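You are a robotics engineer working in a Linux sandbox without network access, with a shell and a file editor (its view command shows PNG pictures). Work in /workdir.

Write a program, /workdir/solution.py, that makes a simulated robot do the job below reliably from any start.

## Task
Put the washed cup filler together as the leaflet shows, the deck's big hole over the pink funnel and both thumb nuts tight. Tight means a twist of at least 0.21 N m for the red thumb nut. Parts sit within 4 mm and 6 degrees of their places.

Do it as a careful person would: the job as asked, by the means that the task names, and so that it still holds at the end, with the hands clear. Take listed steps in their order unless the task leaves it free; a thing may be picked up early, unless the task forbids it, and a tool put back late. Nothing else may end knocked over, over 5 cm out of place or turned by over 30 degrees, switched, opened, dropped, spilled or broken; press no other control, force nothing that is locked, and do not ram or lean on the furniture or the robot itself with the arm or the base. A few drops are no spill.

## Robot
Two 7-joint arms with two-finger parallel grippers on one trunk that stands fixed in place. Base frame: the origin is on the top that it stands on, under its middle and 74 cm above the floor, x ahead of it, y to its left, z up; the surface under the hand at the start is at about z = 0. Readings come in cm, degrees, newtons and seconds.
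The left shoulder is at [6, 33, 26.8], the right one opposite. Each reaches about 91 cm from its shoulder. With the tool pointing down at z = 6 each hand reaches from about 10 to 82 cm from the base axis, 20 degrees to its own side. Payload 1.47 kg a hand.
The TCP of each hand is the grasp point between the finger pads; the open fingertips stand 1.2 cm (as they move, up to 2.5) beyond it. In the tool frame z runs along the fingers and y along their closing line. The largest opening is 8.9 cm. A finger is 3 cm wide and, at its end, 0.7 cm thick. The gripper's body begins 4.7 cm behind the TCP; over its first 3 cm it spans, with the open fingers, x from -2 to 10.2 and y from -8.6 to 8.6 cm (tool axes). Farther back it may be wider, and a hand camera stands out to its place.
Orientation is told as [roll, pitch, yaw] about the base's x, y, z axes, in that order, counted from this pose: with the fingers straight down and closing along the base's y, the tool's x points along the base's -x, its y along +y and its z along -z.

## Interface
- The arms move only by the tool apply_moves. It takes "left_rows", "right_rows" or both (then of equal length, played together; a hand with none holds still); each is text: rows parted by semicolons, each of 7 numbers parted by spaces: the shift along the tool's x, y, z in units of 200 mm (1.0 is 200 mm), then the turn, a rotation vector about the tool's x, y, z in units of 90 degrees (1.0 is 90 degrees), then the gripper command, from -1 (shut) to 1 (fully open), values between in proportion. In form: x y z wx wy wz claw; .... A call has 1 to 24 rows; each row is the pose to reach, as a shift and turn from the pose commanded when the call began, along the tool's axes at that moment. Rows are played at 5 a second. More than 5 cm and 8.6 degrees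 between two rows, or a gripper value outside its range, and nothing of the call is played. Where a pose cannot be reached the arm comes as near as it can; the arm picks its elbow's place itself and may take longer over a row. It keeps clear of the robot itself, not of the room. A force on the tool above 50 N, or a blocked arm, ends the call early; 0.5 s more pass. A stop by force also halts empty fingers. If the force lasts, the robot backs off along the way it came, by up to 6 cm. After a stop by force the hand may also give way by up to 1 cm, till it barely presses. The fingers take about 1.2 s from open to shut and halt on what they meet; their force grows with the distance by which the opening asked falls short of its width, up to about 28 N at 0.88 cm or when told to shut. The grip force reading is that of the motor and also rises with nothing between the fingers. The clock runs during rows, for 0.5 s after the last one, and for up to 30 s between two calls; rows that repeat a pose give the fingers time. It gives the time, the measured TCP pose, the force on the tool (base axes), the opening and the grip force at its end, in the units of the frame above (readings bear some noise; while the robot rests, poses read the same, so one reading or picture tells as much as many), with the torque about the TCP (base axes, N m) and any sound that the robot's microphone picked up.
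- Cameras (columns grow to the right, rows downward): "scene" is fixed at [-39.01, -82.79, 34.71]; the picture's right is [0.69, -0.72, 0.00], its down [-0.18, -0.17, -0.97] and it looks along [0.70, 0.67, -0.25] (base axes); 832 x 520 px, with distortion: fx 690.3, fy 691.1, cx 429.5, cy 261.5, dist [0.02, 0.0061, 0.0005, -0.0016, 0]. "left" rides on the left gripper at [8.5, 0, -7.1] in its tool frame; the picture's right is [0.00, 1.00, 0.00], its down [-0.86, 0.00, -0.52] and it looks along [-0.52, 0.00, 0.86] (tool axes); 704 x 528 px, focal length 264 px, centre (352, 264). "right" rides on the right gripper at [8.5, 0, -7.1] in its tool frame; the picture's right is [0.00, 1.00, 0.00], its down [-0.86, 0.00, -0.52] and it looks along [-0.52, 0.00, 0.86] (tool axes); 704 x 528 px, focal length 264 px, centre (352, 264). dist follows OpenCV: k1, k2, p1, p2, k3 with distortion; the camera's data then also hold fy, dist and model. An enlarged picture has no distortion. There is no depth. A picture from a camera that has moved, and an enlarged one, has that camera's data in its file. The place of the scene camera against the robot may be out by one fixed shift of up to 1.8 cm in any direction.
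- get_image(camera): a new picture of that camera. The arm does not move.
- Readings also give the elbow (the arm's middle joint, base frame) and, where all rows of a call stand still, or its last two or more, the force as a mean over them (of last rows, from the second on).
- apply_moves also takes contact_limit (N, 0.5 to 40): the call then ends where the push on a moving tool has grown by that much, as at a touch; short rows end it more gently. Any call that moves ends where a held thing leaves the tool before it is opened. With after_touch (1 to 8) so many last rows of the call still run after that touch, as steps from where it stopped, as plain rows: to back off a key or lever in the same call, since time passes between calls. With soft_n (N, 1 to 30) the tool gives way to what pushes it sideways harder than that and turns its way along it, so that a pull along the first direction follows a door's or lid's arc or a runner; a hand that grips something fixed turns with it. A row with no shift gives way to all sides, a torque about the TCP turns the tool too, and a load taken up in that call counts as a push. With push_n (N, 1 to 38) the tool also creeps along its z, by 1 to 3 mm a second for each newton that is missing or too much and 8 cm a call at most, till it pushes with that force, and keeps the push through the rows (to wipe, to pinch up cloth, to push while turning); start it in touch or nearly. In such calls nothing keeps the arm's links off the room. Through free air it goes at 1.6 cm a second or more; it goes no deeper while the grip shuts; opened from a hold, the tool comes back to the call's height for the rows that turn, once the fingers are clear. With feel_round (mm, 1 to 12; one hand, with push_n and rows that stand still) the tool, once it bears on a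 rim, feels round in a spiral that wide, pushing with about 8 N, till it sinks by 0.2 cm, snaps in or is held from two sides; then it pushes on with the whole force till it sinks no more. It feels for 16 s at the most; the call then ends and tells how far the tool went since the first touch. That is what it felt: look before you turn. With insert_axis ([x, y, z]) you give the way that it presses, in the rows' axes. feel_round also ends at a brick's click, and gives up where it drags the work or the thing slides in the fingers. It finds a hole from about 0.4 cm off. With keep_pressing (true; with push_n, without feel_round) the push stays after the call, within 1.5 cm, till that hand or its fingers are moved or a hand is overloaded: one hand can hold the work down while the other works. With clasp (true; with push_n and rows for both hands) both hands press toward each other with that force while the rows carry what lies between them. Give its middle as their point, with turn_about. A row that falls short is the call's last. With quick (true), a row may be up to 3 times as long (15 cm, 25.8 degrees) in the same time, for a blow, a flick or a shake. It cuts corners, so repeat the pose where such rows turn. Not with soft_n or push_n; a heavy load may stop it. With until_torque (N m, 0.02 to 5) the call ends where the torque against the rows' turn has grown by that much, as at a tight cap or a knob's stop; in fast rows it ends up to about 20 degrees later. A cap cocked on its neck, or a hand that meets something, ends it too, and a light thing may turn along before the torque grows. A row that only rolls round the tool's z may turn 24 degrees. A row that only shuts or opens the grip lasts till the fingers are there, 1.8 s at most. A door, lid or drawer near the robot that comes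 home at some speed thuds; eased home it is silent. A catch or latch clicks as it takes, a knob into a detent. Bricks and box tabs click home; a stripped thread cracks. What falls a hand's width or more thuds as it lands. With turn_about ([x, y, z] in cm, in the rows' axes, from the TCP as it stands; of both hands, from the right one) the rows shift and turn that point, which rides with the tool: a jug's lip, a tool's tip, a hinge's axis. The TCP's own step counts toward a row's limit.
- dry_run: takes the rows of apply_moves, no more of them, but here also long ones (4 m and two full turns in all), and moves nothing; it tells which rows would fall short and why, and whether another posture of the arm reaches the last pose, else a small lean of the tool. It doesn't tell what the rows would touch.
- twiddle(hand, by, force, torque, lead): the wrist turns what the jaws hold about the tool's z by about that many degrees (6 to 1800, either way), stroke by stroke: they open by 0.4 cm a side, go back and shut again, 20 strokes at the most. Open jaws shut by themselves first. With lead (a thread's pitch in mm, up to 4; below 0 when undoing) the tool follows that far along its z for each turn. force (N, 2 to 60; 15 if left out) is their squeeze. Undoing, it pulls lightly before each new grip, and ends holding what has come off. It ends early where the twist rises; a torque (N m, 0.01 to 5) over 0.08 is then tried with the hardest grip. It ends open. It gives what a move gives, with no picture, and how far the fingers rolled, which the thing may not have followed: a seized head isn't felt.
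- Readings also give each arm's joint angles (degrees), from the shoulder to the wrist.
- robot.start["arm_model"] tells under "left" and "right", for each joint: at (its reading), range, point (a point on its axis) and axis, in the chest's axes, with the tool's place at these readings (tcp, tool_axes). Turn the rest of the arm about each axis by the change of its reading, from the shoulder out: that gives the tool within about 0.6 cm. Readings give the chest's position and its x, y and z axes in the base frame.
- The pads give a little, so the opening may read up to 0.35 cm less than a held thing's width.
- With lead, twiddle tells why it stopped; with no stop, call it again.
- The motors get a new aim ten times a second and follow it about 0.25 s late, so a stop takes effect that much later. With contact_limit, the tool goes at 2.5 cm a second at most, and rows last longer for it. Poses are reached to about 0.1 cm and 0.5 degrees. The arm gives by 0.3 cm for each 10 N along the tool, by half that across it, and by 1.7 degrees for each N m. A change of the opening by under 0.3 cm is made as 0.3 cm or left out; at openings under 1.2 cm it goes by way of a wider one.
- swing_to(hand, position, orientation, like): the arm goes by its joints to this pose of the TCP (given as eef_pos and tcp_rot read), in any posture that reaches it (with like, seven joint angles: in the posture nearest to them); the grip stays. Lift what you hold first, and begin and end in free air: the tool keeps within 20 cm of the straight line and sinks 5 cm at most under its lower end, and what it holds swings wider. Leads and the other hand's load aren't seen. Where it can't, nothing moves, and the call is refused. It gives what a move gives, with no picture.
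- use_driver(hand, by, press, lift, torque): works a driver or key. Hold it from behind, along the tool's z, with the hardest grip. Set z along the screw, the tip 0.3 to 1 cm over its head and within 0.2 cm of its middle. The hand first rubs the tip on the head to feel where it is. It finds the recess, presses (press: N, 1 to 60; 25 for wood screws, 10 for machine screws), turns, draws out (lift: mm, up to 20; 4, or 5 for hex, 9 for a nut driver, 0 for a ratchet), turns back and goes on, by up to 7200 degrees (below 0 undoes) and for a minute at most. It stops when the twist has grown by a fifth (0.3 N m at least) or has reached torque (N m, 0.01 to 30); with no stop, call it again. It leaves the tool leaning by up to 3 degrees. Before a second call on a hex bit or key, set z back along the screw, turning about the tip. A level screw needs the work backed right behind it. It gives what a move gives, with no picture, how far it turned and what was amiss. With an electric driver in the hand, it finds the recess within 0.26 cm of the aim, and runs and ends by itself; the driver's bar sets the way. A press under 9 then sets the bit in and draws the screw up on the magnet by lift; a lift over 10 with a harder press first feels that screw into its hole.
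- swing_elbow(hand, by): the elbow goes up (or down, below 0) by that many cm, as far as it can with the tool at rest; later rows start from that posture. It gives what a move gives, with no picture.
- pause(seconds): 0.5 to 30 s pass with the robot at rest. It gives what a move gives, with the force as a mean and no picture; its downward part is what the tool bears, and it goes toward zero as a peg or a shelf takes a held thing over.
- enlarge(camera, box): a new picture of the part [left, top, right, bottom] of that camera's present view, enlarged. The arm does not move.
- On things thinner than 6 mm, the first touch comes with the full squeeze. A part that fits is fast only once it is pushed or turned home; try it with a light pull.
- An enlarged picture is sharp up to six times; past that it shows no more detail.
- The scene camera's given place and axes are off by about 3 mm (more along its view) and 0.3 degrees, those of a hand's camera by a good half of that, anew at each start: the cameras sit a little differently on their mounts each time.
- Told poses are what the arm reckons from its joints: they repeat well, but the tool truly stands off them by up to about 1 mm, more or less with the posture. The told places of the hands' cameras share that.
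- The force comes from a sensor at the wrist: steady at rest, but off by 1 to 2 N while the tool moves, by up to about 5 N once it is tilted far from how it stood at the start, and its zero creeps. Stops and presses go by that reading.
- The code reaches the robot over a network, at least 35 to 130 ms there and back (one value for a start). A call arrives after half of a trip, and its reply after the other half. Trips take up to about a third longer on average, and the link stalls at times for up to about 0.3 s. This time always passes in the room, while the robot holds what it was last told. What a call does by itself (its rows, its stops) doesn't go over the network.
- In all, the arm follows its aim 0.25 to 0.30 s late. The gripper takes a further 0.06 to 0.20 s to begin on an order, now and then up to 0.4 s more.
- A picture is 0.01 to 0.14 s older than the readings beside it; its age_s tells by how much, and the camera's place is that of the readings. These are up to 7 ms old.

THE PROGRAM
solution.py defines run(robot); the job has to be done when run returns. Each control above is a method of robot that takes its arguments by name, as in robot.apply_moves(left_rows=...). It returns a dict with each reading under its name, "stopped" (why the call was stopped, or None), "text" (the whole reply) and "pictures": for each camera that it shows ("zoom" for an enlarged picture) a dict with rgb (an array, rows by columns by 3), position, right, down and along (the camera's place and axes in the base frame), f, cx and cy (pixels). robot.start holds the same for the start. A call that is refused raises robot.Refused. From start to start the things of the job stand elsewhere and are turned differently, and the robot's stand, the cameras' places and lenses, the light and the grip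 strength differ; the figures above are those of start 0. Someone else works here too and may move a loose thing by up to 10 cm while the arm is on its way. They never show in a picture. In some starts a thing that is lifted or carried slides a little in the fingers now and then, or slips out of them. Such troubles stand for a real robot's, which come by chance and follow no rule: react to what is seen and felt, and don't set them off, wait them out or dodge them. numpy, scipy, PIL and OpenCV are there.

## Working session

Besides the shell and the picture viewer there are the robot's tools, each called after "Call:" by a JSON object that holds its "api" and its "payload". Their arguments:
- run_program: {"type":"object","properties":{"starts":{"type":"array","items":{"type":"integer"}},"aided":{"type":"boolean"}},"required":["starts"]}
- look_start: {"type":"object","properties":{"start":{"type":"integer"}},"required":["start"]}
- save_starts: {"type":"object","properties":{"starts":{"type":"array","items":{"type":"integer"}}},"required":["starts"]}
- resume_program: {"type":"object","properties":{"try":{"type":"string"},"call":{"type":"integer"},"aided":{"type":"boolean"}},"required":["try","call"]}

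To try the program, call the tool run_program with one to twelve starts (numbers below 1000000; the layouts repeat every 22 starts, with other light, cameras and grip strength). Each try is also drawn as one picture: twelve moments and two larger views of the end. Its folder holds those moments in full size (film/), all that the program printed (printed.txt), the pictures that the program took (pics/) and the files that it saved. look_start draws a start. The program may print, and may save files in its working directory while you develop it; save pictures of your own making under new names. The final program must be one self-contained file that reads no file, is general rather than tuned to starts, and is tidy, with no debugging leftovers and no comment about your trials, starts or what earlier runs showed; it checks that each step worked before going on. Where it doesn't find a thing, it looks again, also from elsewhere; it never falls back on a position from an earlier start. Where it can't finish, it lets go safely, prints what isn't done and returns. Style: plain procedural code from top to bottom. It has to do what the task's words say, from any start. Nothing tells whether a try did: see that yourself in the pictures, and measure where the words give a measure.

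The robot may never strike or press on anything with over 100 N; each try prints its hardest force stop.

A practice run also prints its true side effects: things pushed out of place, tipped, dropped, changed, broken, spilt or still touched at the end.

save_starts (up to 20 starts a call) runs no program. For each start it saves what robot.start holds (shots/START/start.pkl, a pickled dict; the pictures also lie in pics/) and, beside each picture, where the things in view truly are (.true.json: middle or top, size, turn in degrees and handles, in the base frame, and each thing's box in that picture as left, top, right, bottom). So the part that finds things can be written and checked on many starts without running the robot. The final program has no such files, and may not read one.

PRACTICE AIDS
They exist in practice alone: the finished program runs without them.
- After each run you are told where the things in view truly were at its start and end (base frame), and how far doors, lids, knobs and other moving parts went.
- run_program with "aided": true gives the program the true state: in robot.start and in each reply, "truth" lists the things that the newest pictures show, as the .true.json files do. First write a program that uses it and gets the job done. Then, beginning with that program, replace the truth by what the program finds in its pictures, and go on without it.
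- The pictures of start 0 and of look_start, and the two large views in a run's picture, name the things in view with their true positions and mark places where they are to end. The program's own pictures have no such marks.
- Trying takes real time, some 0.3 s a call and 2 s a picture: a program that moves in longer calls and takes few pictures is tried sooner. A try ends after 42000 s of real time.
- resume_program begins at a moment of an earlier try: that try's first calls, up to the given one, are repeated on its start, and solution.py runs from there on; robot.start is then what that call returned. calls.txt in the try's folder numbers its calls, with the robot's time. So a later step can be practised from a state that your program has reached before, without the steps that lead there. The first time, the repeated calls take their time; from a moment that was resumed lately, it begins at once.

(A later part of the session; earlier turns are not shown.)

Call:
{"api": "run_program", "payload": {"starts": [48,53,54,55,66,67,68,69,70,71]}}

```text
start 48: the program ran to its end; ended at 1033 s after 506 calls; force stops 0; side effects: none; picture: runs/040_start48/film.png
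truly, at the start (base frame, cm): filler frame middle [30.6, -12.8, 9.9], turned -90.0 degrees; filler funnel middle [46.1, 26.2, 2.6], turned -102.0 degrees; filler leg middle [22.2, 27.3, 7.2], turned -107.0 degrees; filler leg middle [26.4, 26.1, 7.2], turned -107.0 degrees; filler leg middle [30.6, 24.8, 7.2], turned -107.0 degrees; filler deck middle [24.3, 8.5, 1.3], turned -50.0 degrees; cup wheel middle [43.0, 9.0, 1.1], turned -78.0 degrees; portion tube middle [15.4, -25.0, 1.4], turned -105.0 degrees; portion tube middle [17.0, -32.1, 1.4], turned -69.0 degrees; portion tube middle [14.7, -41.9, 1.4], turned -74.0 degrees; portion tube middle [23.5, -28.1, 1.4], turned -91.0 degrees; portion tube middle [26.7, -34.1, 1.4], turned -94.0 degrees; portion tube middle [24.2, -41.4, 1.4], turned -114.0 degrees; cover wheel middle [41.0, -32.6, 1.0], turned -65.0 degrees; hopper bridge middle [19.2, -50.6, 0.5], turned -75.0 degrees; filler hopper middle [39.8, -50.4, 4.9], turned -91.0 degrees
truly, at the end (base frame, cm): filler frame middle [30.6, -12.7, 9.9], turned -90.0 degrees; filler funnel middle [23.7, -12.8, 9.6], turned -159.0 degrees; filler leg middle [26.0, -18.1, 7.0], turned -157.0 degrees; filler leg middle [26.0, -7.3, 7.0], turned -167.0 degrees; filler leg middle [35.2, -12.8, 7.0], turned 123.0 degrees; filler deck middle [29.0, -12.7, 13.8], turned -90.0 degrees; cup wheel middle [29.1, -12.7, 14.2], turned -90.0 degrees; portion tube middle [26.5, -17.2, 14.6], turned -105.0 degrees; portion tube middle [31.7, -17.2, 14.6], turned -50.0 degrees; portion tube middle [24.0, -12.8, 14.6], turned 3.0 degrees; portion tube middle [26.5, -8.2, 14.6], turned -71.0 degrees; portion tube middle [34.3, -12.7, 14.6], turned -12.0 degrees; portion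 tube middle [31.6, -8.2, 14.6], turned -35.0 degrees; cover wheel middle [29.1, -12.7, 16.3], turned -30.0 degrees; hopper bridge middle [34.3, -12.8, 18.0], turned -90.0 degrees; filler hopper middle [34.3, -12.7, 21.2], turned -32.0 degrees
Step 6: the left arm did not get where it was sent (stopped in row 4 (left hand): the held thing left the tool; the commanded pose is now the measured one).
Step 6: the fingers missed the cup wheel.

start 53: the program ran to its end; ended at 973 s after 453 calls; force stops 0; side effects: none; picture: runs/040_start53/film.png
truly, at the start (base frame, cm): filler frame middle [29.4, -13.0, 9.9], turned -90.0 degrees; filler funnel middle [47.4, 23.7, 2.6], turned -70.0 degrees; filler leg middle [19.7, 24.9, 7.2], turned -83.0 degrees; filler leg middle [24.0, 25.5, 7.2], turned -83.0 degrees; filler leg middle [28.4, 26.0, 7.2], turned -83.0 degrees; filler deck middle [20.7, 8.6, 1.3], turned -28.0 degrees; cup wheel middle [43.0, 9.0, 1.1], turned -78.0 degrees; portion tube middle [11.2, -22.5, 1.4], turned -105.0 degrees; portion tube middle [19.1, -30.6, 1.4], turned -104.0 degrees; portion tube middle [14.8, -44.4, 1.4], turned -73.0 degrees; portion tube middle [26.6, -27.8, 1.4], turned -100.0 degrees; portion tube middle [25.4, -34.7, 1.4], turned -90.0 degrees; portion tube middle [27.3, -42.6, 1.4], turned -89.0 degrees; cover wheel middle [41.0, -32.6, 1.0], turned -65.0 degrees; hopper bridge middle [22.7, -52.5, 0.5], turned -89.0 degrees; filler hopper middle [45.3, -50.2, 4.9], turned -82.0 degrees
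truly, at the end (base frame, cm): filler frame middle [29.4, -13.0, 9.9], turned -90.0 degrees; filler funnel middle [22.7, -13.0, 9.6], turned -131.0 degrees; filler leg middle [24.7, -18.3, 7.0], turned -123.0 degrees; filler leg middle [24.7, -7.7, 7.0], turned -14.0 degrees; filler leg middle [34.0, -13.0, 7.0], turned 117.0 degrees; filler deck middle [27.8, -12.9, 13.8], turned -90.0 degrees; cup wheel middle [27.8, -12.9, 14.2], turned -90.0 degrees; portion tube middle [30.4, -17.4, 14.6], turned -157.0 degrees; portion tube middle [25.2, -17.4, 14.6], turned -4.0 degrees; portion tube middle [22.6, -13.0, 14.6], turned 29.0 degrees; portion tube middle [30.4, -8.5, 14.6], turned -77.0 degrees; portion tube middle [25.2, -8.5, 14.6], turned -58.0 degrees; portion tube middle [33.0, -13.0, 14.6], turned -31.0 degrees; cover wheel middle [27.9, -13.0, 16.3], turned -30.0 degrees; hopper bridge middle [33.1, -13.0, 18.0], turned -90.0 degrees; filler hopper middle [33.0, -12.9, 21.2], turned -23.0 degrees

start 54: the program ran to its end; ended at 950 s after 455 calls; force stops 0; side effects: none; picture: runs/040_start54/film.png
truly, at the start (base frame, cm): filler frame middle [34.4, -13.0, 9.9], turned -90.0 degrees; filler funnel middle [60.6, 18.2, 2.6], turned -73.0 degrees; filler leg middle [21.2, 24.5, 7.2], turned -97.0 degrees; filler leg middle [25.6, 24.0, 7.2], turned -97.0 degrees; filler leg middle [29.9, 23.5, 7.2], turned -97.0 degrees; filler deck middle [18.6, 8.1, 1.3], turned -36.0 degrees; cup wheel middle [47.0, 9.0, 1.1], turned -83.0 degrees; portion tube middle [20.2, -27.7, 1.4], turned -114.0 degrees; portion tube middle [17.5, -34.5, 1.4], turned -80.0 degrees; portion tube middle [28.9, -26.0, 1.4], turned -85.0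 degrees; portion tube middle [30.1, -34.4, 1.4], turned -95.0 degrees; portion tube middle [29.4, -41.2, 1.4], turned -81.0 degrees; cover wheel middle [46.0, -32.6, 1.0], turned -65.0 degrees; hopper bridge middle [26.2, -50.5, 0.5], turned -71.0 degrees; filler hopper middle [46.2, -50.4, 4.9], turned -97.0 degrees; red thumb nut middle [33.7, 16.1, 0.8], turned 102.0 degrees
truly, at the end (base frame, cm): filler frame middle [34.4, -13.0, 9.9], turned -90.0 degrees; filler funnel middle [27.6, -13.1, 9.6], turned -122.0 degrees; filler leg middle [29.6, -18.4, 7.0], turned -135.0 degrees; filler leg middle [29.7, -7.7, 7.0], turned -176.0 degrees; filler leg middle [39.0, -13.0, 7.0], turned 124.0 degrees; filler deck middle [32.8, -13.0, 13.8], turned -90.0 degrees; cup wheel middle [32.7, -12.9, 14.2], turned -90.0 degrees; portion tube middle [27.6, -12.9, 14.6], turned -93.0 degrees; portion tube middle [35.4, -17.4, 14.6], turned -53.0 degrees; portion tube middle [30.1, -17.3, 14.6], turned 67.0 degrees; portion tube middle [30.1, -8.5, 14.6], turned -57.0 degrees; portion tube middle [35.3, -8.5, 14.6], turned -53.0 degrees; portion tube middle [38.0, -12.9, 14.6], turned 7.0 degrees; cover wheel middle [32.8, -12.9, 16.3], turned -30.0 degrees; hopper bridge middle [38.0, -13.0, 18.0], turned -90.0 degrees; filler hopper middle [38.0, -12.9, 21.2], turned -37.0 degrees
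Step 13: the cover wheel is no longer where it was seen.

start 55: the program ran to its end; ended at 968 s after 482 calls; force stops 0; side effects: none; picture: runs/040_start55/film.png
truly, at the start (base frame, cm): filler frame middle [30.8, -12.9, 9.9], turned -90.0 degrees; filler funnel middle [46.6, 22.9, 2.6], turned -91.0 degrees; filler leg middle [15.4, 25.8, 7.2], turned -89.0 degrees; filler leg middle [19.8, 25.9, 7.2], turned -89.0 degrees; filler leg middle [24.2, 26.0, 7.2], turned -89.0 degrees; filler deck middle [24.3, 8.5, 1.3], turned -50.0 degrees; cup wheel middle [43.0, 9.0, 1.1], turned -78.0 degrees; portion tube middle [15.6, -19.6, 1.4], turned -98.0 degrees; portion tube middle [18.2, -31.5, 1.4], turned -86.0 degrees; portion tube middle [13.2, -44.1, 1.4], turned -119.0 degrees; portion tube middle [25.6, -28.3, 1.4], turned -99.0 degrees; portion tube middle [27.3, -34.6, 1.4], turned -88.0 degrees; portion tube middle [23.7, -41.9, 1.4], turned -88.0 degrees; cover wheel middle [41.0, -32.6, 1.0], turned -65.0 degrees; hopper bridge middle [30.5, -51.1, 0.5], turned -100.0 degrees; filler hopper middle [47.1, -49.8, 4.9], turned -81.0 degrees
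truly, at the end (base frame, cm): filler frame middle [30.8, -12.9, 9.9], turned -90.0 degrees; filler funnel middle [24.1, -12.9, 9.6], turned -142.0 degrees; filler leg middle [26.1, -18.3, 7.0], turned -149.0 degrees; filler leg middle [26.1, -7.5, 7.0], turned -59.0 degrees; filler leg middle [35.5, -12.8, 7.0], turned 122.0 degrees; filler deck middle [29.3, -12.9, 13.8], turned -89.0 degrees; cup wheel middle [29.3, -12.9, 14.2], turned -90.0 degrees; portion tube middle [24.0, -13.0, 14.6], turned -136.0 degrees; portion tube middle [31.9, -17.4, 14.6], turned -73.0 degrees; portion tube middle [26.7, -17.4, 14.6], turned 20.0 degrees; portion tube middle [31.8, -8.3, 14.6], turned 42.0 degrees; portion tube middle [34.4, -12.9, 14.6], turned -46.0 degrees; portion tube middle [26.6, -8.4, 14.6], turned -27.0 degrees; cover wheel middle [29.3, -12.8, 16.3], turned -29.0 degrees; hopper bridge middle [34.5, -12.8, 18.0], turned -90.0 degrees; filler hopper middle [34.4, -12.8, 21.2], turned -22.0 degrees

start 66: the program ran to its end; ended at 1058 s after 511 calls; force stops 0; side effects: none; picture: runs/040_start66/film.png
truly, at the start (base frame, cm): filler frame middle [29.4, -13.0, 9.9], turned -90.0 degrees; filler funnel middle [49.1, 25.9, 2.6], turned -72.0 degrees; filler leg middle [18.1, 25.9, 7.2], turned -107.0 degrees; filler leg middle [22.3, 24.6, 7.2], turned -107.0 degrees; filler leg middle [26.5, 23.3, 7.2], turned -107.0 degrees; filler deck middle [24.3, 8.5, 1.3], turned -50.0 degrees; cup wheel middle [43.0, 9.0, 1.1], turned -78.0 degrees; portion tube middle [12.8, -24.7, 1.4], turned -109.0 degrees; portion tube middle [17.2, -31.9, 1.4], turned -117.0 degrees; portion tube middle [20.0, -41.8, 1.4], turned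 -96.0 degrees; portion tube middle [24.5, -27.5, 1.4], turned -82.0 degrees; portion tube middle [25.6, -35.3, 1.4], turned -95.0 degrees; portion tube middle [27.7, -41.8, 1.4], turned -90.0 degrees; cover wheel middle [41.0, -32.6, 1.0], turned -65.0 degrees; hopper bridge middle [24.1, -51.3, 0.5], turned -72.0 degrees; filler hopper middle [44.1, -49.6, 4.9], turned -94.0 degrees
truly, at the end (base frame, cm): filler frame middle [29.4, -13.0, 9.9], turned -90.0 degrees; filler funnel middle [22.7, -13.0, 9.6], turned -132.0 degrees; filler leg middle [24.7, -18.4, 7.0], turned -148.0 degrees; filler leg middle [24.6, -7.6, 7.0], turned -7.0 degrees; filler leg middle [34.0, -13.0, 7.0], turned 123.0 degrees; filler deck middle [27.8, -13.0, 13.8], turned -90.0 degrees; cup wheel middle [27.7, -13.1, 14.2], turned -90.0 degrees; portion tube middle [30.3, -17.6, 14.6], turned -170.0 degrees; portion tube middle [25.0, -17.5, 14.6], turned -21.0 degrees; portion tube middle [22.4, -13.0, 14.6], turned -18.0 degrees; portion tube middle [25.1, -8.5, 14.6], turned -55.0 degrees; portion tube middle [30.3, -8.6, 14.6], turned 34.0 degrees; portion tube middle [32.8, -13.1, 14.6], turned -50.0 degrees; cover wheel middle [27.8, -13.0, 16.3], turned -30.0 degrees; hopper bridge middle [32.9, -12.9, 18.0], turned -90.0 degrees; filler hopper middle [33.0, -12.9, 21.2], turned -34.0 degrees
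Step 4: the left arm did not get where it was sent (stopped in row 9 (left hand): the held thing left the tool; the commanded pose is now the measured one).
Step 11: the tube does not sit in its place.

start 67: the program ran to its end; ended at 932 s after 440 calls; force stops 0; side effects: none; picture: runs/040_start67/film.png
truly, at the start (base frame, cm): filler frame middle [34.4, -13.0, 9.9], turned -90.0 degrees; filler funnel middle [49.1, 25.0, 2.6], turned -60.0 degrees; filler leg middle [20.7, 26.2, 7.2], turned -94.0 degrees; filler leg middle [25.1, 25.9, 7.2], turned -94.0 degrees; filler leg middle [29.5, 25.6, 7.2], turned -94.0 degrees; filler deck middle [19.1, 8.1, 1.3], turned -26.0 degrees; cup wheel middle [48.0, 9.0, 1.1], turned -81.0 degrees; portion tube middle [23.6, -26.9, 1.4], turned -94.0 degrees; portion tube middle [12.6, -21.3, 1.4], turned -90.0 degrees; portion tube middle [20.3, -41.5, 1.4], turned -100.0 degrees; portion tube middle [30.8, -25.6, 1.4], turned -91.0 degrees; portion tube middle [26.6, -37.2, 1.4], turned -100.0 degrees; portion tube middle [32.7, -41.8, 1.4], turned -90.0 degrees; cover wheel middle [46.0, -32.6, 1.0], turned -65.0 degrees; hopper bridge middle [29.7, -49.2, 0.5], turned -91.0 degrees; filler hopper middle [43.8, -49.1, 4.9], turned -90.0 degrees
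truly, at the end (base frame, cm): filler frame middle [34.4, -13.0, 9.9], turned -90.0 degrees; filler funnel middle [27.7, -13.0, 9.6], turned -110.0 degrees; filler leg middle [29.7, -18.3, 7.0], turned -134.0 degrees; filler leg middle [29.8, -7.6, 7.0], turned -174.0 degrees; filler leg middle [39.0, -13.0, 7.0], turned 126.0 degrees; filler deck middle [32.8, -13.0, 13.8], turned -90.0 degrees; cup wheel middle [32.8, -13.1, 14.2], turned -90.0 degrees; portion tube middle [27.7, -13.0, 14.6], turned -66.0 degrees; portion tube middle [35.5, -17.5, 14.6], turned -129.0 degrees; portion tube middle [30.2, -17.6, 14.6], turned 16.0 degrees; portion tube middle [35.4, -8.5, 14.6], turned 81.0 degrees; portion tube middle [30.2, -8.5, 14.6], turned 1.0 degrees; portion tube middle [38.0, -13.0, 14.6], turned -10.0 degrees; cover wheel middle [32.9, -13.0, 16.3], turned -30.0 degrees; hopper bridge middle [38.0, -13.0, 18.0], turned -90.0 degrees; filler hopper middle [38.0, -13.0, 21.2], turned -30.0 degrees

start 68: the program ran to its end; ended at 1072 s after 576 calls; force stops 0; side effects: none; picture: runs/040_start68/film.png
truly, at the start (base frame, cm): filler frame middle [29.4, -13.0, 9.9], turned -90.0 degrees; filler funnel middle [47.6, 24.3, 2.6], turned -80.0 degrees; filler leg middle [14.0, 23.9, 7.2], turned -99.0 degrees; filler leg middle [18.3, 23.3, 7.2], turned -99.0 degrees; filler leg middle [22.7, 22.6, 7.2], turned -99.0 degrees; filler deck middle [24.3, 8.5, 1.3], turned -50.0 degrees; cup wheel middle [43.0, 9.0, 1.1], turned -78.0 degrees; portion tube middle [13.0, -14.3, 1.4], turned -117.0 degrees; portion tube middle [14.7, -25.4, 1.4], turned -107.0 degrees; portion tube middle [18.7, -41.8, 1.4], turned -58.0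 degrees; portion tube middle [22.5, -28.1, 1.4], turned -103.0 degrees; portion tube middle [26.8, -35.8, 1.4], turned -87.0 degrees; portion tube middle [26.0, -42.0, 1.4], turned -84.0 degrees; cover wheel middle [41.0, -32.6, 1.0], turned -65.0 degrees; hopper bridge middle [21.5, -51.5, 0.5], turned -78.0 degrees; filler hopper middle [44.3, -49.8, 4.9], turned -101.0 degrees
truly, at the end (base frame, cm): filler frame middle [29.4, -13.0, 9.9], turned -90.0 degrees; filler funnel middle [22.6, -13.0, 9.6], turned -141.0 degrees; filler leg middle [24.7, -18.3, 7.0], turned -99.0 degrees; filler leg middle [24.7, -7.6, 7.0], turned -18.0 degrees; filler leg middle [34.0, -12.9, 7.0], turned -164.0 degrees; filler deck middle [27.8, -12.9, 13.8], turned -90.0 degrees; cup wheel middle [27.9, -12.9, 14.2], turned -90.0 degrees; portion tube middle [25.3, -8.4, 14.6], turned -99.0 degrees; portion tube middle [30.6, -17.3, 14.6], turned -177.0 degrees; portion tube middle [25.3, -17.3, 14.6], turned 33.0 degrees; portion tube middle [22.7, -12.9, 14.6], turned -124.0 degrees; portion tube middle [30.5, -8.3, 14.6], turned 34.0 degrees; portion tube middle [33.1, -12.8, 14.6], turned -25.0 degrees; cover wheel middle [27.8, -12.9, 16.3], turned -30.0 degrees; hopper bridge middle [33.1, -12.9, 18.0], turned -90.0 degrees; filler hopper middle [33.1, -12.8, 21.2], turned -40.0 degrees
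Step 5: the left arm did not get where it was sent (stopped in row 5 (left hand): the held thing left the tool; the commanded pose is now the measured one).
Step 5: the deck is no longer where it was seen.
Step 12: the right arm did not get where it was sent (out of reach).

start 69: the program ran to its end; ended at 982 s after 446 calls; force stops 0; side effects: none; picture: runs/040_start69/film.png
truly, at the start (base frame, cm): filler frame middle [34.4, -18.0, 9.9], turned -90.0 degrees; filler funnel middle [53.3, 19.7, 2.6], turned -107.0 degrees; filler leg middle [20.0, 19.4, 7.2], turned -92.0 degrees; filler leg middle [24.4, 19.3, 7.2], turned -92.0 degrees; filler leg middle [28.8, 19.1, 7.2], turned -92.0 degrees; filler deck middle [20.4, 3.5, 1.3], turned -49.0 degrees; cup wheel middle [43.3, 2.4, 1.1], turned -76.0 degrees; portion tube middle [19.8, -26.8, 1.4], turned -91.0 degrees; portion tube middle [18.4, -39.0, 1.4], turned -128.0 degrees; portion tube middle [23.3, -46.0, 1.4], turned -105.0 degrees; portion tube middle [28.2, -30.9, 1.4], turned -103.0 degrees; portion tube middle [26.1, -37.8, 1.4], turned -92.0 degrees; portion tube middle [32.1, -49.1, 1.4], turned -92.0 degrees; cover wheel middle [46.0, -37.6, 1.0], turned -65.0 degrees; hopper bridge middle [19.1, -55.1, 0.5], turned -97.0 degrees; filler hopper middle [47.9, -55.1, 4.9], turned -81.0 degrees
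truly, at the end (base frame, cm): filler frame middle [34.4, -18.0, 9.9], turned -90.0 degrees; filler funnel middle [27.5, -18.1, 9.6], turned -156.0 degrees; filler leg middle [29.7, -23.3, 7.0], turned -152.0 degrees; filler leg middle [29.7, -12.7, 7.0], turned -162.0 degrees; filler leg middle [39.0, -18.0, 7.0], turned 119.0 degrees; filler deck middle [32.8, -18.0, 13.8], turned -90.0 degrees; cup wheel middle [32.8, -18.0, 14.2], turned -90.0 degrees; portion tube middle [30.2, -22.5, 14.6], turned -144.0 degrees; portion tube middle [35.3, -22.5, 14.6], turned -88.0 degrees; portion tube middle [30.1, -13.5, 14.6], turned -25.0 degrees; portion tube middle [35.4, -13.4, 14.6], turned -80.0 degrees; portion tube middle [27.5, -18.1, 14.6], turned -41.0 degrees; portion tube middle [37.9, -18.0, 14.6], turned -35.0 degrees; cover wheel middle [32.8, -18.1, 16.3], turned -30.0 degrees; hopper bridge middle [38.0, -18.0, 18.0], turned -90.0 degrees; filler hopper middle [38.0, -18.0, 21.2], turned -21.0 degrees

start 70: the program ran to its end; ended at 976 s after 467 calls; force stops 0; side effects: none; picture: runs/040_start70/film.png
truly, at the start (base frame, cm): filler frame middle [30.6, -12.7, 9.9], turned -90.0 degrees; filler funnel middle [46.1, 26.3, 2.6], turned -102.0 degrees; filler leg middle [22.2, 27.3, 7.2], turned -107.0 degrees; filler leg middle [26.4, 26.1, 7.2], turned -107.0 degrees; filler leg middle [30.6, 24.8, 7.2], turned -107.0 degrees; filler deck middle [24.3, 8.5, 1.3], turned -50.0 degrees; cup wheel middle [43.0, 9.0, 1.1], turned -78.0 degrees; portion tube middle [15.5, -25.0, 1.4], turned -105.0 degrees; portion tube middle [17.0, -32.1, 1.4], turned -69.0 degrees; portion tube middle [14.7, -41.9, 1.4], turned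 -74.0 degrees; portion tube middle [23.5, -28.1, 1.4], turned -91.0 degrees; portion tube middle [26.7, -34.1, 1.4], turned -93.0 degrees; portion tube middle [24.2, -41.4, 1.4], turned -114.0 degrees; cover wheel middle [41.0, -32.6, 1.0], turned -65.0 degrees; hopper bridge middle [19.2, -50.6, 0.5], turned -75.0 degrees; filler hopper middle [39.8, -50.4, 4.9], turned -91.0 degrees
truly, at the end (base frame, cm): filler frame middle [30.7, -12.7, 9.9], turned -90.0 degrees; filler funnel middle [23.9, -12.7, 9.6], turned -162.0 degrees; filler leg middle [25.9, -18.0, 7.0], turned -153.0 degrees; filler leg middle [26.0, -7.4, 7.0], turned -167.0 degrees; filler leg middle [35.3, -12.8, 7.0], turned 123.0 degrees; filler deck middle [29.1, -12.7, 13.8], turned -90.0 degrees; cup wheel middle [29.1, -12.8, 14.2], turned -89.0 degrees; portion tube middle [31.8, -17.2, 14.6], turned -87.0 degrees; portion tube middle [26.5, -17.3, 14.6], turned 21.0 degrees; portion tube middle [23.9, -12.8, 14.6], turned 2.0 degrees; portion tube middle [26.5, -8.2, 14.6], turned -68.0 degrees; portion tube middle [34.4, -12.8, 14.6], turned -6.0 degrees; portion tube middle [31.7, -8.2, 14.6], turned -34.0 degrees; cover wheel middle [29.1, -12.7, 16.3], turned -30.0 degrees; hopper bridge middle [34.3, -12.7, 18.0], turned -90.0 degrees; filler hopper middle [34.3, -12.8, 21.2], turned -30.0 degrees
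Step 10: the hand did not get down to the tube.

start 71: the program ran to its end; ended at 1147 s after 567 calls; force stops 0; side effects: none; picture: runs/040_start71/film.png
truly, at the start (base frame, cm): filler frame middle [29.4, -13.0, 9.9], turned -90.0 degrees; filler funnel middle [46.2, 27.7, 2.6], turned -84.0 degrees; filler leg middle [15.9, 22.8, 7.2], turned -85.0 degrees; filler leg middle [20.3, 23.2, 7.2], turned -85.0 degrees; filler leg middle [24.7, 23.5, 7.2], turned -85.0 degrees; filler deck middle [24.3, 8.5, 1.3], turned -50.0 degrees; cup wheel middle [42.7, 8.5, 1.1], turned -81.0 degrees; portion tube middle [12.7, -17.4, 1.4], turned -98.0 degrees; portion tube middle [20.4, -29.9, 1.4], turned -106.0 degrees; portion tube middle [20.6, -40.2, 1.4], turned -62.0 degrees; portion tube middle [27.7, -27.0, 1.4], turned -90.0 degrees; portion tube middle [27.3, -35.6, 1.4], turned -89.0 degrees; portion tube middle [27.2, -41.8, 1.4], turned -86.0 degrees; cover wheel middle [41.0, -32.6, 1.0], turned -65.0 degrees; hopper bridge middle [17.5, -50.8, 0.5], turned -71.0 degrees; filler hopper middle [40.1, -49.7, 4.9], turned -97.0 degrees
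truly, at the end (base frame, cm): filler frame middle [29.4, -13.0, 9.9], turned -90.0 degrees; filler funnel middle [22.7, -13.1, 9.6], turned 162.0 degrees; filler leg middle [24.7, -18.4, 7.0], turned -106.0 degrees; filler leg middle [34.0, -13.0, 7.0], turned 114.0 degrees; filler deck middle [27.8, -13.0, 13.8], turned -90.0 degrees; cup wheel middle [27.8, -13.1, 14.2], turned -90.0 degrees; portion tube middle [22.7, -13.2, 14.6], turned -29.0 degrees; portion tube middle [30.6, -17.6, 14.6], turned -77.0 degrees; portion tube middle [25.3, -17.7, 14.6], turned 38.0 degrees; portion tube middle [30.4, -8.6, 14.6], turned 41.0 degrees; portion tube middle [25.3, -8.7, 14.6], turned 9.0 degrees; portion tube middle [33.0, -13.0, 14.6], turned -14.0 degrees; cover wheel middle [27.9, -13.0, 16.3], turned -29.0 degrees; hopper bridge middle [33.1, -13.0, 18.0], turned -90.0 degrees; filler hopper middle [33.1, -13.0, 21.2], turned -36.0 degrees; red thumb nut middle [27.8, -13.0, 19.2], turned 39.0 degrees
Step 1: the left arm did not get where it was sent (stopped in row 8 (left hand): the held thing left the tool; the commanded pose is now the measured one).
Step 4: the right arm did not get where it was sent (out of reach).
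Step 5: the left arm did not get where it was sent (stopped in row 1 (left hand): the held thing left the tool; the commanded pose is now the measured one).
```

```bash
cd /workdir && ls runs/040_start71/film | head -20; for s in 68 71 70 66; do echo "--- $s"; grep -B5 -A3 TROUBLE runs/040_start$s/log.txt | cut -c1-190 | head -42; done
```

```text
00_0s.png
01_37s.png
02_76s.png
03_118s.png
04_168s.png
05_245s.png
06_349s.png
07_480s.png
08_665s.png
09_819s.png
10_1000s.png
11_1147s.png
--- 68
grasp left cost 3.0 lean 0 pick [ 30. -53. 213.] 180 put [ 51. -65. 185.] 180 yaw 120 j3 10.4
[v44]   before grasp [24.3   8.52  0.  ] moved [0.05 0.1 ] fit 0.93
   width 1.92 27.7 [0.4, 0.0, -0.1]
   way 4 4 5 8 12 15 15 15 19 19 22 22 22
   stopped: stopped in row 5 (left hand): the held thing left the tool; the commanded pose is now the measured o [0.2, 0.2, 0.0] [27.08, 6.08, 15.04]
TROUBLE the left arm did not get where it was sent (stopped in row 5 (left hand): the held thing left the tool; the commanded pose is now the measured one)
== 4 deck time 259 calls 219
   hope deck [25.7  7.1  1.7] 0 likely 0.85
[v45][v46][v47][v48][v49][v50][v51][v52]   stray deck [25.86  7.    0.03] tilt 0.3 fit 0.93 False
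   stray deck [26.96  5.91 11.63] tilt 10.1 fit 0.00 False
grasp left cost 3.0 lean 0 pick [ 33. -53. 210.] 180 put [ 51. -65. 185.] 180 yaw 120 j3 -5.3
[v53]   before grasp [25.44  8.26  0.  ] moved [1.36 0.98] fit 0.10
TROUBLE the deck is no longer where it was seen
== 4 deck time 276 calls 233
   hope deck [19.8 11.2  1.7] 0 likely 0.83
[v54][v55][v56][v57][v58][v59][v60][v61]   stray deck [19.88 11.51  0.04] tilt 0.3 fit 0.92 False
--
[v113]   check [ 0.06  0.01 -0.04] [ 0.3 -1.4  0. ] fit 0.95
== 11 tube time 523 calls 412
grasp right cost 12.7 lean -18 pick [ 12.  40. 220.] 162 put [ 30.  32. 192.] 162 yaw 200 j3 8.6
[v114]   before grasp [ 14.66 -25.36  -0.  ] moved [0.05 0.  ] fit 0.98
   stopped: out of reach [-0.2, 0.1, -0.6] [15.23, -25.36, 7.46]
TROUBLE the right arm did not get where it was sent (out of reach)
== 11 tube time 538 calls 422
   dry run: [[59.0, -81.0, 261.0], [59.0, -81.0, 261.0], [56.0, -63.0, 264.0], [56.0, -63.0, 264.0]] 11 left hand would fall short: row 4, 5, 6, 7 (row 4: the arm would meet the other arm; s
   dry run: [[59.0, -81.0, 261.0], [59.0, -81.0, 261.0]] 6 left hand would fall short: row 4, 5, 6 (row 4: the arm would meet the other arm; short by 3.5 cm and 1.0 degrees; another posture 
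--- 71
grasp left cost 2.2 lean 0 pick [ 41.  -8. 248.] 180 put [ 49. -70. 250.] 180 yaw 180 j3 -8.8
[v32]   before grasp [46.19 27.7   0.  ] moved [0.03 0.  ] fit 0.96
   width 5.16 21.4 [0.6, -0.2, 0.2]
   way 7 7 7 7 7 7 7 7 7 9 12 12 13 13 16 19 19 22 22 22 22
   stopped: stopped in row 8 (left hand): the held thing left the tool; the commanded pose is now the measured o [0.9, -0.8, -0.2] [40.85, 5.07, 12.44]
TROUBLE the left arm did not get where it was sent (stopped in row 8 (left hand): the held thing left the tool; the commanded pose is now the measured one)
== 0 funnel time 145 calls 92
   hope funnel [45.  16.4  3. ] 0 likely 0.41
   hope funnel [45.2 17.1  2.7] 74 likely 0.40
--
[v74]   pressed, left -0.03 [-1.1, -0.7, 3.6] [-0.09, 0.12, 0.01]
[v75]   check [-0.04 -0.08  0.  ] [-0.   0.2 -0. ] fit 0.97
== 3 leg time 295 calls 193
grasp right cost 3.7 lean 0 pick [ 56.  79. 259.] 180 put [ 24.  38. 288.] 180 yaw 110 j3 16.1
   stopped: out of reach [0.0, 0.2, 0.0] [15.98, 22.71, 19.11]
TROUBLE the right arm did not get where it was sent (out of reach)
== 3 leg time 306 calls 201
   reckon 0.22 0.36
grasp left cost 4.3 lean -18 pick [ 15. -46. 176.] 162 put [ 55. -70. 180.] 162 yaw 110 j3 -12.7
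--
   untwisted 133.3 [43.1, -3.9, 1.8, 93.1, 0.1, 90.7, -0.1] None
grasp left cost 3.1 lean 0 pick [ 31. -53. 213.] 180 put [ 51. -65. 185.] 180 yaw 120 j3 1.8
[v82]   before grasp [24.33  8.48  0.  ] moved [0.06 0.2 ] fit 0.94
   width 1.92 22.2 [0.4, -0.6, -0.3]
   stopped: stopped in row 1 (left hand): the held thing left the tool; the commanded pose is now the measured o [0.8, -0.4, -0.2] [24.36, 8.41, 7.5]
TROUBLE the left arm did not get where it was sent (stopped in row 1 (left hand): the held thing left the tool; the commanded pose is now the measured one)
== 4 deck time 374 calls 241
   hope deck [24.6  7.9  1.7] 0 likely 0.68
   hope deck [ 4.  33.2  1.7] 0 likely 0.29
--- 70
[v76]   check [ 0.09  0.03 -0.02] [-0.2 -0.7 -0. ] fit 0.99
== 9 tube time 370 calls 254
grasp right cost 9.7 lean -18 pick [ 13.  39. 219.] 162 put [ 27.  48. 198.] 162 yaw 210 j3 16.5
[v77]   before grasp [ 15.4  -24.96   0.  ] moved [0.02 0.  ] fit 0.99
   stopped: out of reach [0.3, 0.1, 0.4] [16.04, -25.0, 5.41]
TROUBLE the hand did not get down to the tube
== 9 tube time 385 calls 265
grasp right cost 7.0 lean -18 pick [ 13. -46. 184.] 162 put [ 27.  48. 198.] 162 yaw 210 j3 11.1
[v78]   before grasp [ 14.69 -41.84   0.  ] moved [0.05 0.  ] fit 0.97
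--- 66
[v36]   before grasp [17.98 25.99  1.2 ] moved [0.04 0.  ] fit 0.92
   width 1.76 28.2 [-0.5, -0.1, -0.3]
   way 15 15 15 15 15 15 15 15 15 15 15 15 15 15 18 22 22 22 22 22
   heard thud 214.9
   stopped: stopped in row 9 (left hand): the held thing left the tool; the commanded pose is now the measured o [-0.7, -0.7, -0.2] [30.27, 6.17, 26.77]
TROUBLE the left arm did not get where it was sent (stopped in row 9 (left hand): the held thing left the tool; the commanded pose is now the measured one)
== 3 leg time 217 calls 132
   untwisted 47.9 [42.5, -3.6, 2.4, 92.5, -0.1, 91.1, 0.2] None
   hope leg [28.6 13.1  6.4] 0 likely 0.48
--
[v99]   pressed, left -0.16 [0.6, 0.2, 0.0] [-0.02, 0.07, -0.01]
[v100]   check [ 0.19 -0.01  0.24] [-0.1 -9.5  0. ] fit 0.96
[v101]   assembly True [ 27.6  -13.09] -0.99 fit 0.90
   assembly False [ 27.74 -13.04] -0.02 fit 0.82
[v102]   check [ 0.17 -0.07  0.27] [ 0.  -9.3  0. ] fit 0.99
TROUBLE the tube does not sit in its place
== 10 tube time 500 calls 329
   hope tube [ 25.  -17.5  14.8] 0 likely 0.66
   hope tube [ 24.9 -17.3  15.4] 0 likely 0.62
```

```bash
cd /workdir && python3 -c "
from PIL import Image
im=Image.open('runs/040_start71/film.png'); print(im.size)"; for s in 48 53 54 55 66 67 68 69 70 71; do echo $s $(grep -c 'rose to the torque' runs/040_start$s/log.txt) $(grep -A3 'rose to the torque' runs/040_start$s/log.txt | grep check | sed 's/.*check//' | tr '\n' ' '); done
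```

```text
(1280, 1000)
48 2 [ 0.09 -0.09 0.15] [0.1 0.2 0. ] fit 0.95 [ 0.03 -0.05 0.1 ] [-0.8 0.1 -0. ] fit 0.94
53 2 [-0.01 -0.1 0.01] [ 0.1 0.6 -0. ] fit 0.97 [ 0.01 -0.01 0.04] [ 0.4 -0. 0. ] fit 0.92
54 2 [-0.04 -0.06 0.07] [-0.6 0.7 -0. ] fit 0.92 [ 0.08 -0. 0.14] [-0.4 0.2 0. ] fit 0.93
55 2 [ 0.06 -0.08 0.15] [-0.1 0.2 0. ] fit 0.92 [ 0.06 -0.02 0.12] [-0.4 0.6 -0. ] fit 0.93
66 2 [ 0.08 -0.05 0.14] [-0.2 0.1 0. ] fit 0.90 [ 0.15 -0.06 0.15] [-0.4 0.1 -0. ] fit 0.92
67 2 [ 0.01 -0.05 0.11] [-0. 0.4 -0. ] fit 0.93 [ 0.07 -0.06 0.13] [-0.9 0.3 -0. ] fit 0.92
68 2 [ 0.05 -0.12 0.12] [0.2 0.2 0. ] fit 0.84 [ 0.01 -0.07 0.03] [-0.6 0.3 -0. ] fit 0.91
69 2 [0.01 0.05 0.13] [-0.2 0.2 -0. ] fit 0.94 [0.09 0.07 0.22] [ 0.1 -0.1 0. ] fit 0.91
70 2 [-0. -0.1 0.1] [-0.1 -0.6 -0. ] fit 0.95 [ 0.01 -0.05 0.12] [-0.7 -0.1 -0. ] fit 0.92
71 2 [-0.15 -0.14 0.31] [-0.8 0.2 0. ] fit 0.94 [-0.04 -0. 0.04] [-0.2 0.3 0. ] fit 0.95
```

View /workdir/runs/040_start71/film.png

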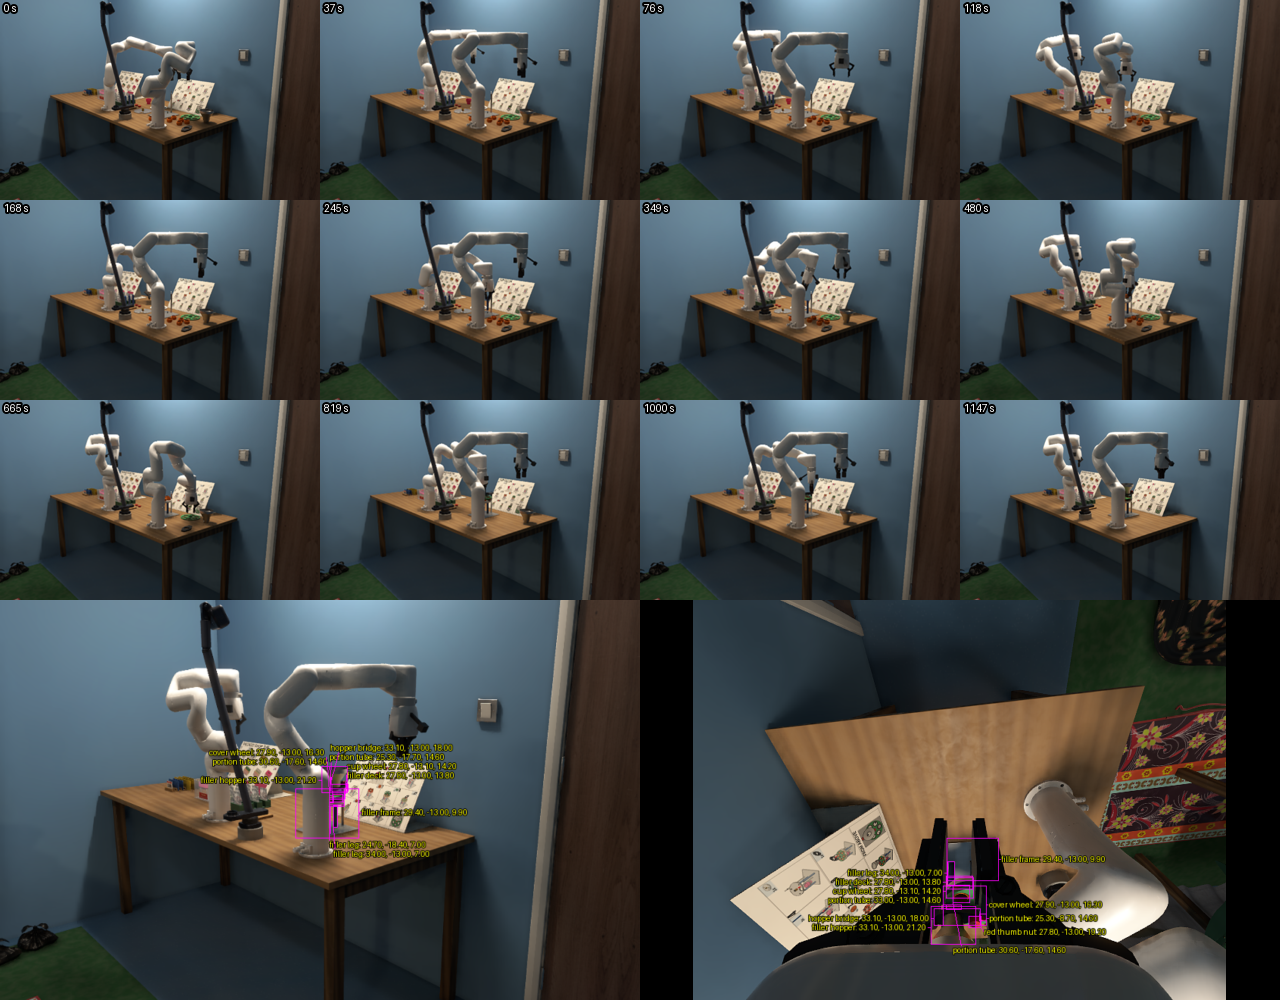

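```bash
cd /workdir && grep -v '#D$' src/35_search.py
```

```text
# ---------------------------------------------------------------- finding the parts

COUNTS = {'frame': 1, 'cup wheel': 1, 'cover wheel': 1, 'deck': 1, 'funnel': 1, 'leg': 3, 'tube': 6, 'nut': 2,
          'hopper': 1, 'bridge': 1}
PERIODS = {'frame': 360, 'deck': 360, 'cup wheel': 60, 'cover wheel': 60, 'bridge': 180}
FALLEN_TILTS = {'leg': [90], 'tube': [90], 'nut': [90, 180], 'funnel': [74, 180], 'hopper': [68]}
TURNING = ('cup wheel', 'tube', 'cover wheel')
RACK_HEIGHT = 1.2
GOOD_FIT = 0.6
WORK_AREA = (0, -90, 72, 50)
TABLE_CELLS = np.mgrid[-10:90, -100:70, 0:1].transpose(1, 2, 3, 0)[:, :, 0].astype(float)
LOOKOUTS = [  # hand, distance from the shoulder, direction outward, winding of the wrist
    ('right', 40, 0, 170), ('left', 40, -25, 170), ('left', 28, -30, 45), ('right', 28, 0, 45),
    ('right', 36, 45, 120), ('right', 42, -35, 100), ('left', 36, 10, 120), ('left', 44, -50, 240)]


def the(kind):
    return next(part for part in state['parts'] if part['kind'] == kind)


def assembly():
    return [part for part in state['parts'] if part['seated']]


def loose_parts(kind=None):
    return [part for part in state['parts'] if not part['seated'] and kind in (None, part['kind'])]


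def other_parts(*these):
    return [part for part in state['parts'] if not any(part is this for this in these)]


def missing(kind):
    return COUNTS[kind] - sum(part['kind'] == kind for part in state['parts'])


def lose(part):
    """Notes that the part is no longer where it was thought to be."""
    state['lost'].append(part)
    if part['kind'] == 'frame':
        state['frame lost'] = True
    else:
        state['parts'] = other_parts(part)


def around(spot, reach):
    return (*spot - reach, *spot + reach)


def resting(kind, tilt, level):
    """The part's pose when it rests at that tilt on that level, with its middle over the origin."""
    points = rims(dict(kind=kind, pose=spin(0, tilt, 0)))
    return shift(-(points[:, 0].min() + points[:, 0].max()) / 2, 0, level - points[:, 2].min()) @ spin(0, tilt, 0)


def colour_share(view, kind, poses):
    return pixel_values(colour_mask(view, kind), project(view, placed_many(poses, FILLINGS[kind]))[0]).mean(1)


def spread_over(poses, places):
    spread = np.tile(poses, (len(places), 1, 1))
    spread[:, :3, 3] += np.repeat(places, len(poses), 0)
    return spread


def candidates(view, kind, area, tilt=0, level=0):
    """Where in the area (x and y from, x and y to) the view may show such a part, and how likely that is."""
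    rest, eye = resting(kind, tilt, level), np.array([0, 0.1, 60])
    period = 360 if tilt % 180 else PERIODS.get(kind, 1)
    length = np.ptp(BOUNDS[kind], axis=0)[2 if tilt % 180 else 0]
    step = np.clip(length / 20, 0.3, 0.9)
    grid = np.mgrid[area[0]:area[2]:step, area[1]:area[3]:step, 0:1].reshape(3, -1).T
    grid = grid[in_sight(view, grid + [0, 0, level + 1])]
    places = grid[colour_share(view, kind, spread_over(rest[None], grid)) > (0.1 if tilt == 90 else 0.35)]
    poses = spread_over(np.array([spin(0, 0, yaw) @ rest for yaw in np.arange(0, period, 7.5)]), places)
    shares = np.concatenate([colour_share(view, kind, some) for some in np.array_split(poses, len(poses) // 5000 + 1)])
    poses, shares = poses[shares > 0.45], shares[shares > 0.45]
    edges = all_edges(SHAPES[kind], moved(inverse(rest), eye))
    edges = thinned(edges[~hidden(dict(kind=kind, pose=rest), moved(rest, edges[:, :3]), eye)], 90)
    scores = nearness(view, edges, poses, step) * np.sqrt(shares)
    middles, found = placed_many(poses, BOUNDS[kind].mean(0)[None])[:, 0], []
    apart = 0.5 * length if tilt % 180 else 1.2 * BOUNDS[kind][1, 1]
    while len(found) < COUNTS[kind] + 3 and scores.max(initial=0) > 0.27:
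        best = scores.argmax()
        part = dict(kind=kind, pose=poses[best], seated=kind == 'frame', stray=False, aside=False, tried=[])
        found.append((scores[best], part))
        scores[np.linalg.norm(middles - middles[best], axis=1) < apart] = 0
    return [(score, part) for score, part in found if in_sight(view, moved(part['pose'], FILLINGS[kind])).mean() > 0.8]


def refit(views, part, spread):
    """The part as the views show it near where it is thought to stand, and how well that fits."""
    turn = 8 if part['kind'] in PERIODS or 5 < tilt_of(part['pose']) < 175 else 0
    motion, score = fit(views, [part], shift(*middle_of(part)), [spread, spread, 0, 0, 0, turn], other_parts(part))
    return dict(part, pose=motion @ part['pose']), score


def place_is_taken(part):
    """Whether the part would stand on the same spot as a known one."""
    return any(math.dist(middle_of(part)[:2], middle_of(known)[:2])
               < max(BOUNDS[part['kind']][1, 1], BOUNDS[known['kind']][1, 1]) for known in state['parts'])


def room_is_taken(part):
    """Whether the part would fill the same room as a known one."""
    for known in state['parts']:
        within = inside(SHAPES[known['kind']], moved(inverse(known['pose']) @ part['pose'], FILLINGS[part['kind']]))
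        alike = known['kind'] == part['kind'] or is_wide(part['kind']) and not known['seated']
        if within.mean() > 0.35 or alike and math.dist(middle_of(part), middle_of(known)) < 1.7:
            return True
    return False


def search_laid_out(hand, view):
    """Adds to the known parts the missing ones that the view shows standing as they were laid out."""
    for kind in COUNTS:
        level = RACK_HEIGHT if kind == 'leg' else 0
        for _, part in candidates(view, kind, WORK_AREA, 0, level) if missing(kind) else []:
            if missing(kind) and not place_is_taken(part):
                part, score = refit([look_at(hand, part)], part, 0.8)
                if score > GOOD_FIT and not place_is_taken(part):
                    state['parts'].append(part)


def in_the_open(view, part, others):
    """Which points within the part the view should show, were it not for the part itself."""
    points, eye = moved(part['pose'], FILLINGS[part['kind']]), view['camera'][:3, 3]
    return in_sight(view, points) & ~np.any([hidden(thing, points, eye) for thing in others], 0)


def shows_colour(view, part):
    """Whether much of the part would be in the open, and the view has its colour there."""
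    shown = moved(part['pose'], FILLINGS[part['kind']])[in_the_open(view, part, state['parts'])]
    return len(shown) > 15 and pixel_values(colour_mask(view, part['kind']), project(view, shown)[0]).mean() > 0.6


def stray_candidates(view, kind, area):
    """The likeliest poses of a part that may lie in any way, on the table or on the assembly."""
    floors = [(area, 0.4)] + [(around(middle_of(part)[:2], 9), part['pose'][2, 3] + 0.8)
                              for part in assembly()[1:] if is_wide(part['kind']) or part['kind'] == 'bridge'][-2:]
    found = [(likelihood, part) for area, level in floors for tilt in [0] + FALLEN_TILTS.get(kind, [])
             for likelihood, part in candidates(view, kind, area, tilt, level)
             if not room_is_taken(part) and in_the_open(view, part, state['parts']).mean() > 0.3]
    found.sort(key=lambda entry: -entry[0])
    last_known = [part for part in state['lost'] if part['kind'] == kind and underside(part) < SAFE_HEIGHT - 1.5]
    return [part for _, part in found[:3 + missing(kind)]] + last_known[-1:]


def fit_freely(views, part):
    """The part as two views show it, at whatever height and tilt, and how well that fits."""
    for spread in ([0.7, 0.7, 2.5, 16, 16, 16], [0.25, 0.25, 0.8, 6, 6, 6]):
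        axes = views[0]['camera'].copy()
        axes[:3, 3] = middle_of(part)
        motion, score = fit(views, [part], axes, spread, state['parts'])
        part = dict(part, pose=motion @ part['pose'])
    return part, score * all(shows_colour(view, part) for view in views)


def peg_shown(views, leg):
    """The share of the edges of the peg, on the leg's top end, that the views show."""
    pegs = [(view, edges[edges[:, 2] > 11.6]) for view in views for edges in [seen_edges(view, leg, state['parts'])]]
    return sum(edge_planes(view, edges, leg['pose'], 0.12)[0].mean() for view, edges in pegs if len(edges)) / len(views)


def squared_up(part):
    """The part, with a round one rolled so that its y axis is level, and a nearly upright one set upright."""
    pose, tilt = part['pose'], tilt_of(part['pose'])
    if tilt < 3:
        x, y, z = middle_of(part) - [0, 0, BOUNDS[part['kind']][:, 2].mean()]
        pose = standing(x, y, z if z > 0.3 else 0, yaw_of(pose))
    elif part['kind'] not in PERIODS:
        pose = standing(*pose[:3, 3], math.degrees(math.atan2(pose[1, 2], pose[0, 2]))) @ spin(0, tilt, 0)
    return dict(part, pose=pose, stray=tilt >= 3 or pose[2, 3] != 0)


def search_strays(hand, view, area):
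    """Adds to the known parts the missing ones that lie in the area in any way. Looks at each from two places."""
    hopes = [(part, look_at(hand, part, 1.5))
             for kind in COUNTS if missing(kind) for part in stray_candidates(view, kind, area)]
    if not hopes:
        return
    distance, direction, winding = bearing(hand, state['aim'][hand])
    aside = SIDE[hand] * math.degrees(15 / distance)
    travel(hand, about_shoulder(hand, distance, direction + aside, state['aim'][hand][2, 3], winding))
    fits = []
    for part, first in hopes:
        views = [first, look_at(hand, part, 2.5)]
        fits.append(fit_freely(views, part))
        if part['kind'] == 'leg' and fits[-1][1] and tilt_of(fits[-1][0]['pose']) > 20:
            end_for_end = dict(part, pose=fits[-1][0]['pose'] @ shift(0, 0, 11.5) @ spin(0, 180, 0))
            both = fits[-1], fit_freely(views, end_for_end)
            fits[-1] = max(both, key=lambda entry: peg_shown(views, entry[0]) + entry[1])
    for part, score in sorted(fits, key=lambda entry: -entry[1]):
        if score > GOOD_FIT + 0.05 and missing(part['kind']) and not room_is_taken(part):
            state['parts'].append(squared_up(part))


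def search_frame(hand, view):
    """Finds the frame again, with all that is on it, after it has been moved."""
    frame = the('frame')
    for _, found in candidates(view, 'frame', around(middle_of(frame)[:2], 16)):
        jump = found['pose'] @ inverse(frame['pose'])
        motion, score = fit([look_at(hand, found)], displaced(jump, assembly()), found['pose'], [0.8, 0.8, 0, 0, 0, 8])
        if score > GOOD_FIT - 0.05:
            for part in assembly():
                part['pose'] = motion @ jump @ part['pose']
            state['frame lost'] = False
            return


def bare_table(view):
    """Which cells of the table the view shows to be bare."""
    cells = TABLE_CELLS.reshape(-1, 3)
    bare = in_sight(view, cells) & pixel_values(colour_mask(view, 'table'), project(view, cells)[0])
    return bare.reshape(TABLE_CELLS.shape[:2])


def lookouts_over(spot):
    """Lookouts above the spot, with the camera turned to different sides."""
    hand = min(HANDS, key=lambda hand: abs(math.dist(spot, state['shoulder'][hand]) - 35))
    distance, direction, _ = bearing(hand, shift(*spot, 0))
    direction = np.clip(SIDE[hand] * direction - 8, -70, 90)
    return [(hand, np.clip(distance, 25, 54), direction, winding) for winding in (170, 70, 280)]


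def look_from(hand, distance, direction, winding):
    clear_way_for(hand)
    state['opening'][hand] = FULL_OPENING
    travel(hand, about_shoulder(hand, distance, SIDE[hand] * direction, 42, winding), 30)
    view = look(hand)
    bare = bare_table(view)
    state['harmless'] |= bare
    state['far edge'] = TABLE_CELLS[bare.sum(1) > 14, 0, 0].max(initial=state['far edge'])
    return view


def is_wanted(kind):
    return missing(kind) > 0 or kind == 'frame' and state['frame lost']


def all_found():
    return not any(map(is_wanted, COUNTS))


def survey():
    """Looks over the table from one place after another until all parts are known."""
    lost = [part for part in state['lost'] if is_wanted(part['kind'])]
    spot = middle_of(lost[-1])[:2] if lost else None
    near, round_ = [] if spot is None else lookouts_over(spot), state['surveys']
    state['surveys'], state['surveyed for'] = round_ + 1, len(state['lost'])
    for count, (hand, distance, direction, winding) in enumerate(near + LOOKOUTS):
        if all_found() and (round_ or count >= 2):
            break
        try:
            view = look_from(hand, distance, direction - 6 * (round_ % 3), winding + 12 * (round_ % 3))
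            if state['frame lost']:
                search_frame(hand, view)
            if near or round_ % 2 and not missing('frame'):
                search_strays(hand, view, around(spot, 25) if count < len(near) else WORK_AREA)
            else:
                search_laid_out(hand, view)
        except Trouble as trouble:
            print('While looking round, %s.' % trouble)
    for part in state['parts']:
        margin = BOUNDS[part['kind']][1, 0] + 2 + BOUNDS[part['kind']][1, 2] / 3
        state['harmless'] |= np.linalg.norm(TABLE_CELLS[..., :2] - middle_of(part)[:2], axis=2) < margin


def camera_fit(views, first):
    """How well the views of the frame can be made to agree, with the camera's error and the frame's pose for that."""
    frame = dict(the('frame'), pose=first)
    sights = [(dict(view), seen_edges(view, frame, other_parts(the('frame')))) for view in views]
    stiffness, unknown = 1 / np.square([0.3, 0.3, 0.3, 0.4, 0.4, 0.4, 2, 2, 1e-4, 1e-4, 1e-4, 4]), np.zeros(12)
    for reach in np.repeat((0.7, 0.45, 0.3, 0.15, 0.08), 3):
        error, pose = twisted(np.eye(4), unknown[:6])[0], first @ twisted(np.eye(4), unknown[6:])[0]
        normal, right = np.diag(stiffness), stiffness * unknown
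        for view, edges in sights:
            view['camera'] = view['told'] @ error
            points, normals, distances, weights = misses(view, edges, pose, reach)
            lever = np.hstack([-leverage(view['camera'], points, normals), leverage(pose, points, normals)])
            normal, right = normal + lever.T @ (lever * weights[:, None]), right + lever.T @ (weights * distances)
        unknown = unknown - np.linalg.solve(normal, right)
    return min(edge_planes(view, edges, pose, 0.06)[0].mean() for view, edges in sights if len(edges)), error, pose


def calibrate(hand):
    """Finds how the hand's camera really sits, from views of the frame taken from several sides."""
    clear_way_for(hand)
    frame, views = the('frame'), []
    middle = frame['pose'] @ shift(2, 0, 29)
    for winding, aside in ((60, 11), (125, -11), (190, 0)):
        facing = about_shoulder(hand, *bearing(hand, middle)[:2], 29, winding)
        distance, direction, _ = bearing(hand, facing @ shift(6, SIDE[hand] * aside, 0))
        travel(hand, about_shoulder(hand, np.clip(distance, 22, 60), direction, 29, winding))
        views.append(look_at(hand, frame, 1.0))
    guesses = [np.eye(4)] + [rough_fit(some, assembly(), frame['pose'], [0.8, 0.8, 0, 0, 0, 2], loose_parts())
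                             for some in (views, views[1:2], views[2:])]
    results = [camera_fit(views, guess @ frame['pose']) for guess in guesses]
    score, error, pose = max(results, key=lambda result: result[0])
    if score < GOOD_FIT - 0.1:
        lose(frame)
        raise Trouble('the frame is not where it was seen')
    motion = pose @ inverse(frame['pose'])
    for part in assembly():
        part['pose'] = motion @ part['pose']
    state['camera error'][hand], state['calibrated'][hand] = error, True
```

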